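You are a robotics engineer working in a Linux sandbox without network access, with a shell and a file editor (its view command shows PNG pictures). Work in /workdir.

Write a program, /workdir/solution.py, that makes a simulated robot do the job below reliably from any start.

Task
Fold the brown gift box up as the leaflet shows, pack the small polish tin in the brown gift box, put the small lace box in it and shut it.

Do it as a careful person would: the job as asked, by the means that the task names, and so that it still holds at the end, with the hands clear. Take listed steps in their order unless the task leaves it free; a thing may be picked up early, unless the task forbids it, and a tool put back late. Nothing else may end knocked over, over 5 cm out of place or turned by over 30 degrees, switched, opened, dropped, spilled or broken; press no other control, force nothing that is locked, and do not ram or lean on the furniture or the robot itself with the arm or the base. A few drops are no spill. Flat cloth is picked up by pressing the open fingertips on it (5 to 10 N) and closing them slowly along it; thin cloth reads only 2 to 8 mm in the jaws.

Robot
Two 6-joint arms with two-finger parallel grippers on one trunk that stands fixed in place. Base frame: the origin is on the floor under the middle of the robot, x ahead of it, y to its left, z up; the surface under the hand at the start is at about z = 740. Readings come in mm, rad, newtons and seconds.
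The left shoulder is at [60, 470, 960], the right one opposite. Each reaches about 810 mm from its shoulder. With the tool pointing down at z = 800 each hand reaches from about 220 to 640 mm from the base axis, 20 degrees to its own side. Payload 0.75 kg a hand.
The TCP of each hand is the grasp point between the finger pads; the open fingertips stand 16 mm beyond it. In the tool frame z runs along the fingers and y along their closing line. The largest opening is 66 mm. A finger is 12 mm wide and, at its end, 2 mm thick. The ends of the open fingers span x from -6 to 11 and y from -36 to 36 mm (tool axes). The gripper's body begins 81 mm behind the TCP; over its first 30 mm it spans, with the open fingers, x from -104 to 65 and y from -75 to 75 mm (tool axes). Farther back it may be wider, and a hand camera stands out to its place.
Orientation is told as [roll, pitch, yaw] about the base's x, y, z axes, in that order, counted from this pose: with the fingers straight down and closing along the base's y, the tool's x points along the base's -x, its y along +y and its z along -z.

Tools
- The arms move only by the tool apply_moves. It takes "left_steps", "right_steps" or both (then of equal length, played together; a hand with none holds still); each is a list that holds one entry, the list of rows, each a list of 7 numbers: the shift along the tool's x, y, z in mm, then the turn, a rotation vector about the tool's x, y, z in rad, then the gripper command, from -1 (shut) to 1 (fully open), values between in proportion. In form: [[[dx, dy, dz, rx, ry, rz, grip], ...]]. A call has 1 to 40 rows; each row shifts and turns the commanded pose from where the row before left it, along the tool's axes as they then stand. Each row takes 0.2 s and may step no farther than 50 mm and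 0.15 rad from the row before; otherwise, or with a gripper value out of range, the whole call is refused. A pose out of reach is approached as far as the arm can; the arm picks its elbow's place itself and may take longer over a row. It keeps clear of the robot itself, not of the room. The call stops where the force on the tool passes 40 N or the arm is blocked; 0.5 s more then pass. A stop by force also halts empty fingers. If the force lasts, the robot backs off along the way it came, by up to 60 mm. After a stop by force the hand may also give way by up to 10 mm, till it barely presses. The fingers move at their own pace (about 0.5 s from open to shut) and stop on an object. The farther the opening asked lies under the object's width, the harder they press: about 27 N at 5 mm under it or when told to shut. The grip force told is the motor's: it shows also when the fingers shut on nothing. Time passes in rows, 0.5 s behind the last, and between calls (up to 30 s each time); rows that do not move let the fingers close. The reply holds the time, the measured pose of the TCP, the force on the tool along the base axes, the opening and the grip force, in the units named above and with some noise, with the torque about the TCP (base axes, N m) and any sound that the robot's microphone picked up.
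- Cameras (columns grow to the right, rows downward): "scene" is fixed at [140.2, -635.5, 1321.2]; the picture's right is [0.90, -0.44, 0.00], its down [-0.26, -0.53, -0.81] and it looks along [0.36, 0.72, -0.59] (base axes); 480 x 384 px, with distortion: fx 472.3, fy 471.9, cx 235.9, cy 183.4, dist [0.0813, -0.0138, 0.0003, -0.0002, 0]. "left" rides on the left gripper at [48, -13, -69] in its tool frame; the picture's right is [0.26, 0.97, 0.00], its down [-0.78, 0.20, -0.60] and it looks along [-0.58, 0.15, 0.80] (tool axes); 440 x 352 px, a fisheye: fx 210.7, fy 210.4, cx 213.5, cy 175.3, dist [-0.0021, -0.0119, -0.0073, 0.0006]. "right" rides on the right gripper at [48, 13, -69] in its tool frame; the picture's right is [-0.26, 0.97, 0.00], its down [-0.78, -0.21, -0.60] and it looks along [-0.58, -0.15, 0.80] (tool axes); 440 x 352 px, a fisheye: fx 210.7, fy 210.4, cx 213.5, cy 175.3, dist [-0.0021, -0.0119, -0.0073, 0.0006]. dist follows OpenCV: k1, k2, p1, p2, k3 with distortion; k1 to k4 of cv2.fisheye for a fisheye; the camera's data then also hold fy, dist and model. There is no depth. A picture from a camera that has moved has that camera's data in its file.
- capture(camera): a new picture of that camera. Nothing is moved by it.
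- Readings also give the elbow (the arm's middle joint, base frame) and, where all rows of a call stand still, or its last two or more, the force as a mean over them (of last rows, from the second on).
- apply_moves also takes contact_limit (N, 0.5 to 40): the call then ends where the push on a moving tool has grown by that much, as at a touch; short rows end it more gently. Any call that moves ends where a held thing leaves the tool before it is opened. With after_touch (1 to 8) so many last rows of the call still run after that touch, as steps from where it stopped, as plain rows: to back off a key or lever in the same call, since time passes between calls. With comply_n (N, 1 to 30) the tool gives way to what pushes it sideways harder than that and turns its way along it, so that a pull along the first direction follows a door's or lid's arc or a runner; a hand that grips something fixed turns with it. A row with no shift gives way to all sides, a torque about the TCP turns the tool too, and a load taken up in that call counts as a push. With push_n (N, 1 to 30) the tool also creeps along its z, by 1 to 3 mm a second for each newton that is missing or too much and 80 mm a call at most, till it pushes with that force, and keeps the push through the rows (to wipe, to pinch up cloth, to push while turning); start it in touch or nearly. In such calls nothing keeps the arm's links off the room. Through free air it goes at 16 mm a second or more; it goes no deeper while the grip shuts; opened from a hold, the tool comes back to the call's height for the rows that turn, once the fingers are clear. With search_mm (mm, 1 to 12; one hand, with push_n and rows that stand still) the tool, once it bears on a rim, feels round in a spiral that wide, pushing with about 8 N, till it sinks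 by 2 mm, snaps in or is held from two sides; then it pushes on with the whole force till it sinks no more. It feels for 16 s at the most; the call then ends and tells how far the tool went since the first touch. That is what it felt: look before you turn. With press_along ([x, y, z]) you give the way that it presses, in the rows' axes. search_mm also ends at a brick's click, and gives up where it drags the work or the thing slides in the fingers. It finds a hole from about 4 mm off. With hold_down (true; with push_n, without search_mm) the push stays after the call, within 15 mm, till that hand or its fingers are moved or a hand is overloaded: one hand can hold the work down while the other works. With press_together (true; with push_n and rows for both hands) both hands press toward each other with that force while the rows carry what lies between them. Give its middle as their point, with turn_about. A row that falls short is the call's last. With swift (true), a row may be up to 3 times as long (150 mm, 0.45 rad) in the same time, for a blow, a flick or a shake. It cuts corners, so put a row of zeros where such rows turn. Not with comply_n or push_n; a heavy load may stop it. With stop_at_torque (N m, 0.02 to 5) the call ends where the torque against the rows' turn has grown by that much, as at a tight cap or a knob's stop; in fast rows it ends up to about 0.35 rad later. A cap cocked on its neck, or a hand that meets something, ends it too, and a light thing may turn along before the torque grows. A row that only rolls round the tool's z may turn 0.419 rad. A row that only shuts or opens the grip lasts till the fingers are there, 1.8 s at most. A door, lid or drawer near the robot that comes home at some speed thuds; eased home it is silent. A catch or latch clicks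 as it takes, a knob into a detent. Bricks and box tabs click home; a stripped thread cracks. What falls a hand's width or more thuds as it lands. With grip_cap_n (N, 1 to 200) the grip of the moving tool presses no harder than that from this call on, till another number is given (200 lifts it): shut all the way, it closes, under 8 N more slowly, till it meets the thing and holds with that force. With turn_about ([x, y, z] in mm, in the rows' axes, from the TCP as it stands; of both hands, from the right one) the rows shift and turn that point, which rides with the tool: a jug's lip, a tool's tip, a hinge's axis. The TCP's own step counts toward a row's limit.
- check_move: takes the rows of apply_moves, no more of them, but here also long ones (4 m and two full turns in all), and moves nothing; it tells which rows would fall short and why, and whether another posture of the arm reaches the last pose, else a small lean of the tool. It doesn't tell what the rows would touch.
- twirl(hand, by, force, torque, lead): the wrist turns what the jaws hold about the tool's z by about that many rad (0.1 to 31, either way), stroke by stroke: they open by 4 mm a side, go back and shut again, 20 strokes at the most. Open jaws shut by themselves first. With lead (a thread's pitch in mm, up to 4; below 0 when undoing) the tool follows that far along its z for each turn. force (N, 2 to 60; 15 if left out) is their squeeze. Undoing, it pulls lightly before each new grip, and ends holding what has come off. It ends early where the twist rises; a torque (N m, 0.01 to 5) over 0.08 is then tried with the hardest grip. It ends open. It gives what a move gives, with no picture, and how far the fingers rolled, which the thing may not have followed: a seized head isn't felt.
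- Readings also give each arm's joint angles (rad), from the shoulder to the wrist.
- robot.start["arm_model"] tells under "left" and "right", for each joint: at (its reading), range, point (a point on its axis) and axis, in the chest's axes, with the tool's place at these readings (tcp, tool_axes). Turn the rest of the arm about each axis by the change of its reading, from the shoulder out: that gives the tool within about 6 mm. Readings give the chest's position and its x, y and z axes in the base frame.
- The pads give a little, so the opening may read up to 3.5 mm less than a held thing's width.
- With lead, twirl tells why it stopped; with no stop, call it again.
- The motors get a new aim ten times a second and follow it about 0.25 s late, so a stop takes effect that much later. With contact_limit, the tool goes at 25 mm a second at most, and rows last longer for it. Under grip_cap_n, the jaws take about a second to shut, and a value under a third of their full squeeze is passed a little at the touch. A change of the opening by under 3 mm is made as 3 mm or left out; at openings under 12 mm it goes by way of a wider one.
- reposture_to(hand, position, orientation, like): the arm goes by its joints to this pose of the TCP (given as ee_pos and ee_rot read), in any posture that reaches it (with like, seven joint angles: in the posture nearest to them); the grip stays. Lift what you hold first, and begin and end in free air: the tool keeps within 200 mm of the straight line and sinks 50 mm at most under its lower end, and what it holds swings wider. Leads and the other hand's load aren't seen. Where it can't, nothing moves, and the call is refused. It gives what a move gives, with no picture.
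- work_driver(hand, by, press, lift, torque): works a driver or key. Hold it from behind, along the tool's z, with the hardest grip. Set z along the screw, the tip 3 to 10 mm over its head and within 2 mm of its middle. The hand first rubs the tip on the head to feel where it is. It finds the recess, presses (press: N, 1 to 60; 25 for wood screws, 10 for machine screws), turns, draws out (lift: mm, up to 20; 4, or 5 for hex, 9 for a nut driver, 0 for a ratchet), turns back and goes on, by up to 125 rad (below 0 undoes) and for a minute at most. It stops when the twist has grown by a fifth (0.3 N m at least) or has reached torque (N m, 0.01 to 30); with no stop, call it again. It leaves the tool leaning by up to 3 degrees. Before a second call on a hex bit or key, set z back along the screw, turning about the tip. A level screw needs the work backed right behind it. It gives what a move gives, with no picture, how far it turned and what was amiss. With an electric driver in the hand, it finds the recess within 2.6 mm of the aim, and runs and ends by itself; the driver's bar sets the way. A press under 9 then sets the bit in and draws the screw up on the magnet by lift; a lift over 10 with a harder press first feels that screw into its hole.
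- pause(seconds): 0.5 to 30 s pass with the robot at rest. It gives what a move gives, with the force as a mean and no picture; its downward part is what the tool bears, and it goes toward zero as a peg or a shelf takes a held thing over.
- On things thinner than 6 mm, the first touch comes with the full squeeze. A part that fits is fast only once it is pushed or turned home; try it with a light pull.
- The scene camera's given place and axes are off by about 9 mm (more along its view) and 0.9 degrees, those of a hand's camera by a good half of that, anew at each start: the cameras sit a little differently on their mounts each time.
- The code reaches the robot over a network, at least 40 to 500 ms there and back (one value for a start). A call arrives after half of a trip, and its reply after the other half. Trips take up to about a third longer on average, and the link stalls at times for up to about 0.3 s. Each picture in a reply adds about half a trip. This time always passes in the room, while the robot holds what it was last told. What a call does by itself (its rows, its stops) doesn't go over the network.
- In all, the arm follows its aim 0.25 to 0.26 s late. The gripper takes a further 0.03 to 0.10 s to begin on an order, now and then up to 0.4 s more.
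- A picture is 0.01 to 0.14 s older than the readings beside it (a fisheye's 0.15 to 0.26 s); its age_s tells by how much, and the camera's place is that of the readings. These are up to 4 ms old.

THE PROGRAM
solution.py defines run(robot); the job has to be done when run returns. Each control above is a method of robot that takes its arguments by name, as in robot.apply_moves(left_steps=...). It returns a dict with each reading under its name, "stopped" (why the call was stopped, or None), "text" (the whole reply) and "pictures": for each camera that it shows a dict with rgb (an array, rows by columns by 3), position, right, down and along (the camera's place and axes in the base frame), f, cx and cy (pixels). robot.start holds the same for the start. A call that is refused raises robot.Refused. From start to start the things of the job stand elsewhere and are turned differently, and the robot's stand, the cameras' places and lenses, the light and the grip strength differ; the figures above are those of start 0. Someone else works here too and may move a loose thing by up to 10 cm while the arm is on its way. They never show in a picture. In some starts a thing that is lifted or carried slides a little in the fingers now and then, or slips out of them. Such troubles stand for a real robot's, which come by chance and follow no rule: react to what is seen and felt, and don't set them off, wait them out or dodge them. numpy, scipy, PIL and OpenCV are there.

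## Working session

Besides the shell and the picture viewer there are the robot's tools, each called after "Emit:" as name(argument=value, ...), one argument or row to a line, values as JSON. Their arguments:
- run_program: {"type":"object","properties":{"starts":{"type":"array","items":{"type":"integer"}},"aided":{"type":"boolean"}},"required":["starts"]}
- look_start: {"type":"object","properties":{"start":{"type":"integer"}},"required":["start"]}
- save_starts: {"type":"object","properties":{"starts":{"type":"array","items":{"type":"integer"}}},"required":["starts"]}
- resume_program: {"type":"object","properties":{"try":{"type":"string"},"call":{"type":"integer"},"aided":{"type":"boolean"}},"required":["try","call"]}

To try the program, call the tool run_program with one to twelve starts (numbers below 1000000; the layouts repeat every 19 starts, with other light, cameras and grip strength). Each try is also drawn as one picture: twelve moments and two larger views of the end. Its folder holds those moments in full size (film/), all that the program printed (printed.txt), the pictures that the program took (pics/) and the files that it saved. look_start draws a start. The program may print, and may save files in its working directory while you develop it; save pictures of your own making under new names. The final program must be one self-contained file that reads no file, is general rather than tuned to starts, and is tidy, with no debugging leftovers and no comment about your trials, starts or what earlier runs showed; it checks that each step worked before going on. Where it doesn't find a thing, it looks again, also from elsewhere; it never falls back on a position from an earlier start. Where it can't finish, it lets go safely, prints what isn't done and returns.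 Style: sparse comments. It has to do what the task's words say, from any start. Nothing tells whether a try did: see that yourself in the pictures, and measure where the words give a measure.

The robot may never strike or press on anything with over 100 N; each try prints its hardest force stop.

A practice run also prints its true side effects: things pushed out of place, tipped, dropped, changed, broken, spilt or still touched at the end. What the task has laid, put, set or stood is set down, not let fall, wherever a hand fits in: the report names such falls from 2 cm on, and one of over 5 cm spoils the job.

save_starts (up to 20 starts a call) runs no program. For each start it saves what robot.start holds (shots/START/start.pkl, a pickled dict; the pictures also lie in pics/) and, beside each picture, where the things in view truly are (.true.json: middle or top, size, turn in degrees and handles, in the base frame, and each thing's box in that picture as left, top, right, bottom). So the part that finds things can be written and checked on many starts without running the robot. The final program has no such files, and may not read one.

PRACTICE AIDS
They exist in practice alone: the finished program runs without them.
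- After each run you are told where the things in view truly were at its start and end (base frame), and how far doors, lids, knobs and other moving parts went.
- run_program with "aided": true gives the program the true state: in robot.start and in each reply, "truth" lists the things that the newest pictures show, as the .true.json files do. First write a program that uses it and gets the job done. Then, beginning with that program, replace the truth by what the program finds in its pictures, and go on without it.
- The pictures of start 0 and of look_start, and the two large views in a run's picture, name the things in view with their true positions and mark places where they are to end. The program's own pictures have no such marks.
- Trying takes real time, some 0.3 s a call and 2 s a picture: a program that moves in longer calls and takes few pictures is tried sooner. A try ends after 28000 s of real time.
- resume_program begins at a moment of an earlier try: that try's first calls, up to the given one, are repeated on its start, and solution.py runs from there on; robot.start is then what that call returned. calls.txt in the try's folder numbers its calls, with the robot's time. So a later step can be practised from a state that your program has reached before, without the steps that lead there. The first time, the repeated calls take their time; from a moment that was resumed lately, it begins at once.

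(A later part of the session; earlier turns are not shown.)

```bash
cd /workdir; wc -l src/*.py; ls runs | tail -12
```

```text
  155 src/a_geom.py
  117 src/b_arm.py
  200 src/c_move.py
  596 src/d_see.py
  523 src/e_fold.py
   93 src/f_pack.py
  166 src/g_job.py
 1850 total
063_start42
063_start45
063_start49
063_start51
063_start53
063_start56
064_start16
064_start45
064_start58
064_start64
064_start72
064_start8
```

```bash
cd /workdir && cat src/a_geom.py src/b_arm.py src/c_move.py
```

```text
"""Folds the gift box, packs the tin and the lace box, and shuts it. Lengths in mm, forces in N."""
import contextlib
import itertools
import re

import cv2
import numpy as np
from scipy.spatial.transform import Rotation

rad, deg, norm = np.radians, np.degrees, np.linalg.norm
HANDS = ('left', 'right')
OTHER = {'left': 'right', 'right': 'left'}
UP = np.array([0., 0, 1])
DOWN = np.diag([-1., 1, -1])
TABLE = 740.


class Trouble(Exception):
    """A step can't be done as things stand."""


class Blocked(Trouble):
    """No pose or way was found; nothing has moved."""


def turn(axis, angle):
    angle = np.asarray(angle, float)
    i, j = (axis + 1) % 3, (axis + 2) % 3
    R = np.zeros(angle.shape + (3, 3))
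    R[..., axis, axis] = 1
    R[..., i, i] = R[..., j, j] = np.cos(angle)
    R[..., j, i] = np.sin(angle)
    R[..., i, j] = -np.sin(angle)
    return R


def from_vec(v):
    return cv2.Rodrigues(np.array(v, float))[0]


def to_vec(R):
    return Rotation.from_matrix(R).as_rotvec()


def unit(v):
    return np.asarray(v, float) / norm(v)


def wrap(a):
    return (a + np.pi) % (2 * np.pi) - np.pi


def grid(*axes):
    return np.array(list(itertools.product(*axes)), float)


def aim(azimuth, tilt, lean=0., spin=0.):
    """Tool axes for fingers tilted toward an azimuth and leaning across it, in degrees."""
    return turn(2, rad(azimuth)) @ turn(1, -rad(tilt)) @ turn(0, rad(lean)) @ DOWN @ turn(2, rad(spin))


def block(low, high, R=np.eye(3), origin=(0, 0, 0)):
    low, high = np.array(low, float), np.array(high, float)
    return R, R @ (low + high) / 2 + origin, (high - low) / 2


def distance_to(blocks, points):
    d = np.full(points.shape[:-1], 999.)
    for R, middle, half in blocks:
        e = np.abs((points - middle) @ R) - half
        d = np.minimum(d, norm(np.maximum(e, 0), axis=-1) + np.minimum(e.max(-1), 0))
    return d


# The blank as it lies flat: front wall toward -y, lid toward +y.
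CARD = 2.8
LID_CREASE = 114.4


def mirrored(half):
    return half + [(-x, y) for x, y in half[::-1]]


def make_panels():
    """name: (parent, a point of the crease, outward azimuth, outline)"""
    panels = {
        'base': (None, (0, 0), 90, mirrored([(86.6, -66.6), (86.6, 66.6)])),
        'front wall': ('base', (0, -66.6), -90, mirrored([(86.6, -66.6), (86.6, -114.7)])),
        'wall top': ('front wall', (0, -114.7), -90, mirrored([(83, -114.7), (83, -121.3)])),
        'inner wall': ('wall top', (0, -121.3), -90, mirrored([(82.5, -121.3), (80, -167)])),
        'back wall': ('base', (0, 66.6), 90, mirrored([(86.6, 66.6), (86.6, LID_CREASE)])),
        'lid': ('back wall', (0, LID_CREASE), 90, mirrored([(82.1, LID_CREASE), (82.1, 237.3)])),
        'lid flap': ('lid', (0, 237.3), 90, mirrored([(77, 237.3), (66, 277)]))}
    for name, s in (('right', 1), ('left', -1)):
        def flip(points):
            return [(s * x, y) for x, y in points]
        side = name + ' side'
        panels[side] = ('base', (s * 86.6, 0), 90 - 90 * s, flip([(86.6, -63), (134.3, -63), (134.3, 63), (86.6, 63)]))
        panels[name + ' front ear'] = (side, (s * 111, -63), -90, flip(
            [(89.5, -63), (89.5, -123), (123, -123), (132.5, -105), (132.5, -63)]))
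        panels[name + ' back ear'] = (side, (s * 111, 63), 90, flip(
            [(89.5, 63), (89.5, 118), (122, 118), (132.5, 99.5), (132.5, 63)]))
        panels[name + ' lid wing'] = ('lid', (s * 82.1, 189), 90 - 90 * s, flip(
            [(82.1, 119), (88, 121), (100, 129), (111, 142), (121.5, 164), (121.5, 215), (82.1, 229.5)]))
    return {k: (parent, np.array([*at, 0.]), turn(2, rad(out - 90)), np.c_[np.array(line, float), np.zeros(len(line))])
            for k, (parent, at, out, line) in panels.items()}


PANELS = make_panels()
CREASES = [k for k in PANELS if k != 'base']


def length_of(name):
    _, at, axes, line = PANELS[name]
    return ((line - at) @ axes[:, 1]).max()


class Box:
    """Place on the table, rock about the lid's crease, and the creases' angles in degrees."""

    def __init__(self, x, y, yaw):
        self.v = dict(x=x, y=y, yaw=yaw, z=0., rock=0., roll=0., **{k: 0. for k in CREASES})

    def __getitem__(self, key):
        return self.v[key]

    def but(self, changes):
        box = Box(0, 0, 0)
        box.v = {**self.v, **changes}
        return box

    def axes(self):
        return turn(2, rad(self['yaw']))

    def at(self, point):
        """A point given in the frame of the blank lying flat, z from the table."""
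        return np.asarray(point, float) @ self.axes().T + [self['x'], self['y'], TABLE]

    def frames(self):
        R = self.axes() @ turn(0, -rad(self['rock'])) @ turn(1, rad(self['roll']))
        frames = {'base': (R, self.at([0, LID_CREASE, CARD / 2 + self['z']]) - R[:, 1] * LID_CREASE)}
        for name in CREASES:
            parent, at, axes, _ = PANELS[name]
            Rp, tp = frames[parent]
            R = Rp @ axes @ turn(0, rad(self[name])) @ axes.T
            frames[name] = R, tp + Rp @ at - R @ at
        return frames

    def on(self, name, point):
        R, t = self.frames()[name]
        return np.asarray(point, float) @ R.T + t

    def blocks(self, without=()):
        return [block(PANELS[k][3].min(0) - UP * CARD / 2, PANELS[k][3].max(0) + UP * CARD / 2, R, t)
                for k, (R, t) in self.frames().items() if k not in without]


TIP = np.array([3., 0, 16])
WIDE = 66.
UPPER, FORE, HAND = np.array([60., 0, 300]), 300., 200.
FLANGE = turn(1, -np.pi / 2) @ DOWN
STIFFNESS = np.array([130, 275, 230, 30, 37, 15.])
PLATFORM = block((-300, -700, 600), (183, 700, 843))

# Balls that cover a hand: x, y, z, radius, share of the half opening in y, and slack where it has to come close.
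BALLS = np.array(
    [(x, s * y, z, r, s, slack) for s in (1, -1) for x, y, z, r, slack in (
        (3, 2, 10, 4, 22), (-2, 5, -1, 6, 12), (8, 5, -1, 6, 12), (-6, 8.5, -15, 8, 6), (10, 8.5, -15, 8, 6),
        (-10, 14, -35, 11, 0), (13, 14, -35, 11, 0), (-17, 17, -56, 12, 0), (19, 17, -56, 12, 0))]
    + [(0, y, -84, 20, 0, 0) for y in (-57, -28, 0, 28, 57)]
    + [(48, 13, -76, 16, 0, 0), (48, -13, -76, 16, 0, 0), (28, 0, -100, 20, 0, 0), (-78, 0, -100, 31, 0, 0),
       (-45, 0, -108, 22, 0, 0), (0, 0, -122, 38, 0, 0), (0, 0, -165, 32, 0, 0), (0, 0, -200, 36, 0, 0)], float)
FOREARM = np.array([.2, .4, .6])
RADII = np.r_[BALLS[:, 3], 32 + 0 * FOREARM]
SLACK = np.r_[BALLS[:, 5], 0 * FOREARM]


class Arm:
    """One arm's kinematics, and commands that make up for its soft, sticking joints."""

    def __init__(self, start, hand):
        self.hand = hand
        model = start['arm_model'][hand]
        self.shoulder = np.array(model['point'][1]) + [0, 0, round(start['chest position'][2], -1)]
        self.limits = np.delete(np.array(model['range']), 2, 0)
        self.offset = np.zeros(6)
        self.lag = np.array([[-2.5, 5.5, 0, -3, -3, -2], [2.5, 47.5, 11, 2, 5, 2]]) / 1000
        self.sense = np.zeros(6, int)
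        self.read(start)
        self.width = WIDE
        self.settle()

    def read(self, reply):
        R = Rotation.from_euler('xyz', reply[self.hand + '_ee_rot']).as_matrix() @ DOWN
        self.q = self.solve(reply[self.hand + '_ee_pos'] + R @ TIP, R)[0]
        self.opening = reply[self.hand + '_opening']

    def settle(self):
        """The command is the measured pose again, as after a stop."""
        self.wanted, self.sent, self.force = self.q.copy(), self.pose(self.q), np.zeros(3)

    def links(self, q):
        waist = turn(2, -q[0])
        elbow = self.shoulder + waist @ turn(1, q[1]) @ UPPER
        fore = waist @ turn(1, q[1] + q[2] - np.pi / 2)
        wrist = elbow + FORE * fore[:, 0]
        rolled = fore @ turn(0, -q[3])
        R = rolled @ turn(1, q[4]) @ turn(0, -q[5]) @ FLANGE
        axes = np.array([-UP, waist[:, 1], waist[:, 1], -fore[:, 0], rolled[:, 1], -R[:, 2]])
        return wrist + R @ (TIP + HAND * UP), R, axes, np.array([self.shoulder] * 2 + [elbow] + [wrist] * 3)

    def pose(self, q):
        return self.links(q)[:2]

    def tip(self):
        return self.pose(self.q + self.offset)

    def goal(self):
        return self.pose(self.wanted + self.offset)

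    def solve(self, p, R):
        """Joint angles for the middle of the fingertips, the reach to spare, the elbow and the wrist."""
        wrist = p - R @ (TIP + HAND * UP)
        d = wrist - self.shoulder
        r, z, upper = np.hypot(d[..., 0], d[..., 1]), d[..., 2], norm(UPPER)
        span = np.hypot(r, z)
        a = np.arctan2(r, z) - np.arccos(np.clip((upper ** 2 + span ** 2 - FORE ** 2) / (2 * upper * span), -1, 1))
        b = np.arctan2(r - upper * np.sin(a), z - upper * np.cos(a))
        heading = np.arctan2(d[..., 1], d[..., 0])
        M = np.swapaxes(turn(2, heading) @ turn(1, b - np.pi / 2), -1, -2) @ R @ FLANGE.T
        lift = a - np.arctan2(UPPER[0], UPPER[2])
        q = np.stack([-heading, lift, b - lift, -np.arctan2(M[..., 1, 0], -M[..., 2, 0]),
                      np.arccos(np.clip(M[..., 0, 0], -1, 1)), -np.arctan2(M[..., 0, 1], M[..., 0, 2])], -1)
        room = np.minimum(q - self.offset - self.limits[:, 0], self.limits[:, 1] - q + self.offset).min(-1)
        spare = np.minimum(np.minimum(600 - span, (room - .03) * 300), (q[..., 4] - .3) * 300)
        elbow = self.shoulder + upper * np.stack([np.sin(a) * np.cos(heading), np.sin(a) * np.sin(heading), np.cos(a)], -1)
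        return q, spare, elbow, wrist

    def balls(self, p, R, width):
        local = BALLS[:, :3] - TIP + np.asarray(width, float)[..., None, None] / 2 * BALLS[:, 4:5] * [0, 1, 0]
        _, _, elbow, wrist = self.solve(p, R)
        fore = wrist[..., None, :] + (elbow - wrist)[..., None, :] * FOREARM[:, None]
        return np.concatenate([p[..., None, :] + local @ np.swapaxes(R, -1, -2), fore], -2)

    def trailing(self, q):
        p, R, axes, at = self.links(q)
        masses = ((.8, (at[1] + at[2]) / 2), (.9, (at[2] + at[3]) / 2), (.9, p - 146 * R[:, 2]))
        load = sum(m * axes[1] @ np.cross(c - at[1], -9.81e-3 * UP) for m, c in masses)
        lag = self.lag[self.sense, np.arange(6)]
        lag[1] += (load - 8.7) * (.0015, .0043)[self.sense[1]]
        return lag

    def row(self, q, width, force):
        p, _, axes, at = self.links(q + self.offset)
        give = np.cross(axes, p - at) / 1000 / STIFFNESS[:, None]
        load, more = give @ force, give @ (force - self.force)
        step = q - self.wanted + .3 * more * (load * more > 0)
        self.sense = np.where(abs(step) > 2e-4, step < 0, self.sense).astype(int)
        self.wanted, self.width, self.force = q, width, force
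        command = np.clip(q - self.trailing(q) + load, self.limits[:, 0] + .004, self.limits[:, 1] - .004)
        (p0, R0), (p1, R1) = self.sent, self.pose(command)
        shift, spin = R0.T @ (p1 - R1 @ TIP - p0) + TIP, to_vec(R0.T @ R1)
        share = min(1, 48 / (norm(shift) + 1e-9), .145 / (norm(spin) + 1e-9))
        R1 = R0 @ from_vec(spin * share)
        self.sent = p0 + R0 @ (shift * share - TIP) + R1 @ TIP, R1
        return [*map(float, shift * share), *map(float, spin * share), float(np.clip(2 * width / WIDE - 1, -1, 1))]

    def learn(self):
        error = self.wanted - self.q
        short = (error < 0) == self.sense
        self.lag[self.sense, np.arange(6)] -= np.clip(error, -.02, .02) * np.where(short, .8, .7)
        return np.where(short | (abs(error) < .0015), self.wanted, self.q)


SIZES = {'tin': np.array([26, 26, 9.5]), 'lace box': np.array([37.5, 21, 9])}


def to(p=None, R=None, width=None, force=None):
    """A waypoint of the fingertips' middle; what is left out stays as it is."""
    return p, R, width, force


def hover(p, R):
    return p + 50 * UP - 50 * R[..., 2]


def clearance(centres, blocks, balls=None, slack=SLACK):
    low = [middle[2] + abs(R[2]) @ half < TABLE + 9 for R, middle, half in blocks]
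    d = np.minimum(distance_to(itertools.compress(blocks, low), centres), centres[..., 2] - TABLE) + slack
    d = np.minimum(d, distance_to([b for b, flat in zip(blocks, low) if not flat], centres))
    if balls is not None:
        points = balls.reshape(-1, 3).astype(np.float32)
        radii = np.resize(RADII, len(points)).astype(np.float32)
        flat = centres.reshape(-1, 3).astype(np.float32)
        near = [np.sqrt(np.maximum((c * c).sum(1)[:, None] - 2 * c @ points.T + (points * points).sum(1), 0)) - radii
                for c in np.array_split(flat, 1 + len(flat) // 4000)]
        d = np.minimum(d, np.concatenate([n.min(1) for n in near]).reshape(d.shape) - 4)
    return (d - RADII).min(-1)


class Mover:
    def __init__(self, robot):
        self.robot = robot
        self.arm = {h: Arm(robot.start, h) for h in HANDS}
        self.leaflet, self.things, self.rims, self.margin, self.place = [], {}, [], 55, None
        self.clicks = 0

    def fixtures(self, without=None):
        return [PLATFORM, *self.leaflet] + [(S, place + SIZES[k] * UP, SIZES[k]) for k, (place, S) in self.things.items() if k != without]

    def heard(self, reply):
        for arm in self.arm.values():
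            arm.read(reply)
        self.clicks += reply['text'].count('click')
        return reply

    def send(self, ways, persist=0, **options):
        """Plays each hand's list of joint angles, opening and push.

        A finger that parts from the card may be taken for a loss: persist tells how often to go on then."""
        for first in range(0, max(map(len, ways.values())), 40):
            steps = {h + '_steps': [[self.arm[h].row(*d) for d in way[first:first + 40]]] for h, way in ways.items()}
            reply = self.heard(self.robot.apply_moves(**steps, **options))
            if reply['stopped'] or 'out of reach' in reply['text']:
                for h in HANDS if reply['stopped'] else ways:
                    self.arm[h].settle()
                row = re.search(r'row (\d+).*held thing', reply['stopped'] or '')
                if not (row and persist):
                    raise Trouble(reply['stopped'] or 'the arm fell short')
                self.note('persist', row[1])  # dev
                rest = {h: way[first + int(row[1]) - 1:] for h, way in ways.items()}
                for h, way in rest.items():
                    self.arm[h].wanted, _, self.arm[h].force = way[0]
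                return self.send(rest, persist - 1, **options)

    def grip(self, hand, width, rows=3, **options):
        self.move({hand: to(width=width)}, 40, rest=rows - 1, **options)

    def move(self, paths, step=20., rest=0, exact=False, **options):
        """Straight lines through each hand's waypoints; step is the length of a row."""
        paths = {h: w if isinstance(w, list) else [w] for h, w in paths.items()}
        now = {h: (*self.arm[h].goal(), self.arm[h].width, self.arm[h].force) for h in paths}
        dense = {h: [] for h in paths}
        for i in range(max(map(len, paths.values()))):
            then = {h: [a if b is None else np.array(b, float) for a, b in zip(now[h], w[min(i, len(w) - 1)])]
                    for h, w in paths.items()}
            n = int(np.ceil(max(max(norm(then[h][0] - now[h][0]) / step, norm(then[h][3] - now[h][3]) / 4, 1e-3,
                                    norm(to_vec(now[h][1].T @ then[h][1])) / min(.1, step / 100),
                                    abs(then[h][2] - now[h][2]) / (2 * step)) for h in paths)))
            for h in paths:
                (p0, R0, w0, f0), (p1, R1, w1, f1) = now[h], then[h]
                spin = to_vec(R0.T @ R1)
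                for t in np.arange(1, n + 1) / n:
                    q, spare = self.arm[h].solve(p0 + (p1 - p0) * t, R0 @ from_vec(spin * t))[:2]
                    if spare < -8:
                        raise Trouble(f'out of the {h} arm\'s reach')
                    dense[h].append((q - self.arm[h].offset, w0 + (w1 - w0) * t, f0 + (f1 - f0) * t))
            now = then
        self.send({h: way + way[-1:] * rest for h, way in dense.items()}, **options)
        if exact:
            self.trim(paths)

    def trim(self, hands):
        """In free air: takes out what the tips are off."""
        for _ in range(2):
            rows = {}
            for h in hands:
                arm = self.arm[h]
                if norm(arm.tip()[0] - arm.goal()[0]) > 1.2:
                    q, arm.wanted = arm.wanted, arm.learn()
                    rows[h] = [(q, arm.width, arm.force)]
            if rows:
                self.send(rows)

    def pause(self, seconds):
        self.heard(self.robot.pause(seconds=seconds))

    def balls_of(self, hand):
        arm = self.arm[hand]
        return arm.balls(*arm.goal(), arm.width)

    def choose(self, hand, ways, Rs, width, liking, blocks, balls=None, without=None, jump=2.7):
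        """Of the ways (each with its tool axes), the one with most reach and room to spare."""
        arm = self.arm[hand]
        Rs = Rs[:, None] if Rs.ndim == 3 else Rs
        width = np.broadcast_to(width, ways.shape[:2])
        q, spare = arm.solve(ways, Rs)[:2]
        spare = np.where((abs(np.diff(q, axis=1)) < jump).all((1, 2)), spare.min(1), -1)
        cost = liking + 3 * np.exp(-np.maximum(spare, 0) / 12)
        order = [i for i in np.argsort(cost) if spare[i] > 0 and cost[i] < np.inf]
        best, least = None, np.inf
        for first in range(0, len(order), 100):
            some = np.array(order[first:first + 100])
            if cost[some[0]] >= least:
                break
            room = clearance(arm.balls(ways[some], Rs[some], width[some]), blocks + self.fixtures(without), balls).min(1)
            total = np.where(room > 0, cost[some] + 4 * np.exp(-np.maximum(room, 0) / 7), np.inf)
            if total.min() < least:
                best, least = some[total.argmin()], total.min()
        if best is None:
            raise Blocked(f'no clear pose for the {hand} hand')
        return best, least

    def travel(self, hand, p, R, width, blocks, rest=0, ask=True):
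        """By the joints from one pose in free air to another, over the top if need be."""
        arm = self.arm[hand]
        ends = [arm.goal(), (p, R)]
        other, best = self.balls_of(OTHER[hand]), None
        for lift, back in ((0, 0), (40, 0), (80, 20), (40, 80), (140, 50), (100, 150), (200, 150), (40, 220)):
            between = [(a + lift * UP + back * unit((arm.shoulder - a) * [1, 1, 0]), A) for a, A in ends]
            solved = [arm.solve(*pose) for pose in [ends[0], *between, ends[1]]]
            if min(s[1] for s in solved[1:]) < -8:
                continue
            way = [solved[0][0]]
            for (a, *_), (b, *_) in zip(solved, solved[1:]):
                n = int(np.ceil(max(abs(b - a)[:3].max() / .06, abs(b - a)[3:].sum() / .13)))
                way += [a + (b - a) * (i + 1) / n for i in range(n)]
            poses = [np.array(x) for x in zip(*map(arm.pose, way))]
            room = clearance(arm.balls(*poses, max(width, arm.width)), blocks + self.fixtures(), other, 0)
            want = np.minimum(self.margin, np.minimum(room[0] + 4 * np.arange(len(way)), room[-1] + 4 * np.arange(len(way))[::-1]))
            risk = (want - room).max()
            if room.min() > min(-6, room[0] - 2) and (best is None or risk < best[0] - 3):
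                best = risk, way
                if risk < 1:
                    break
        if best is None:
            if not (ask and self.make_room(OTHER[hand], blocks)):
                raise Blocked(f'no clear way for the {hand} hand')
            return self.travel(hand, p, R, width, blocks, rest, False)
        self.send({hand: [(q - arm.offset, width, np.zeros(3)) for q in best[1][1:] + best[1][-1:] * max(rest, len(best[1]) < 2)]})

    def make_room(self, hand, blocks):
        """A hand that is idle high above the table goes over to its own side."""
        arm = self.arm[hand]
        if arm.goal()[0][2] > TABLE + 190:
            self.travel(hand, arm.shoulder * [1, .8, 1] + [290, 0, 60], aim(0, 10), arm.width, blocks, ask=False)
            return True

    def rise(self, *hands):
        paths = {}
        for hand in hands:
            p, R = self.arm[hand].goal()
            paths[hand] = [to(force=np.zeros(3)), to(p + 50 * UP), to(hover(p, R))]
        self.move(paths, 12)

    def retreat(self, first, wedged=None):
        """After a move that went wrong: lets go and draws the hands out, upward unless wedged under a panel."""
        for hand in (first, OTHER[first]):
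            arm = self.arm[hand]
            for _ in range(3):
                with contextlib.suppress(Trouble):
                    if arm.opening > 1.5:
                        self.grip(hand, min(WIDE, arm.opening + 12), 4, grip_cap_n=200)
                    p, R = arm.goal()
                    back = -50 * R[:, 2] * (hand == wedged)
                    way = p + np.array([back, back + max(0, TABLE + 130 - p[2]) * UP])
                    if arm.solve(way, R)[1].min() > -5:
                        self.move({hand: [to(w, force=np.zeros(3)) for w in way]}, 8)
                    else:
                        self.send({hand: [(arm.wanted - [0, .02 * k, 0, 0, 0, 0], arm.width, np.zeros(3)) for k in range(12)]})
                    break
        for hand in HANDS:
            self.anchor(hand)

    def anchor(self, hand):
        """Ties the command to a known pose again; the hand is in free air."""
        arm = self.arm[hand]
        arm.wanted = arm.q.copy()
        p, R = arm.sent = arm.pose(arm.q - arm.trailing(arm.q))
        angles = Rotation.from_matrix(R @ DOWN).as_euler('xyz')
        with contextlib.suppress(self.robot.Refused):
            self.heard(self.robot.reposture_to(hand=hand, position=list(map(float, p - R @ TIP)), orientation=list(map(float, angles))))
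```

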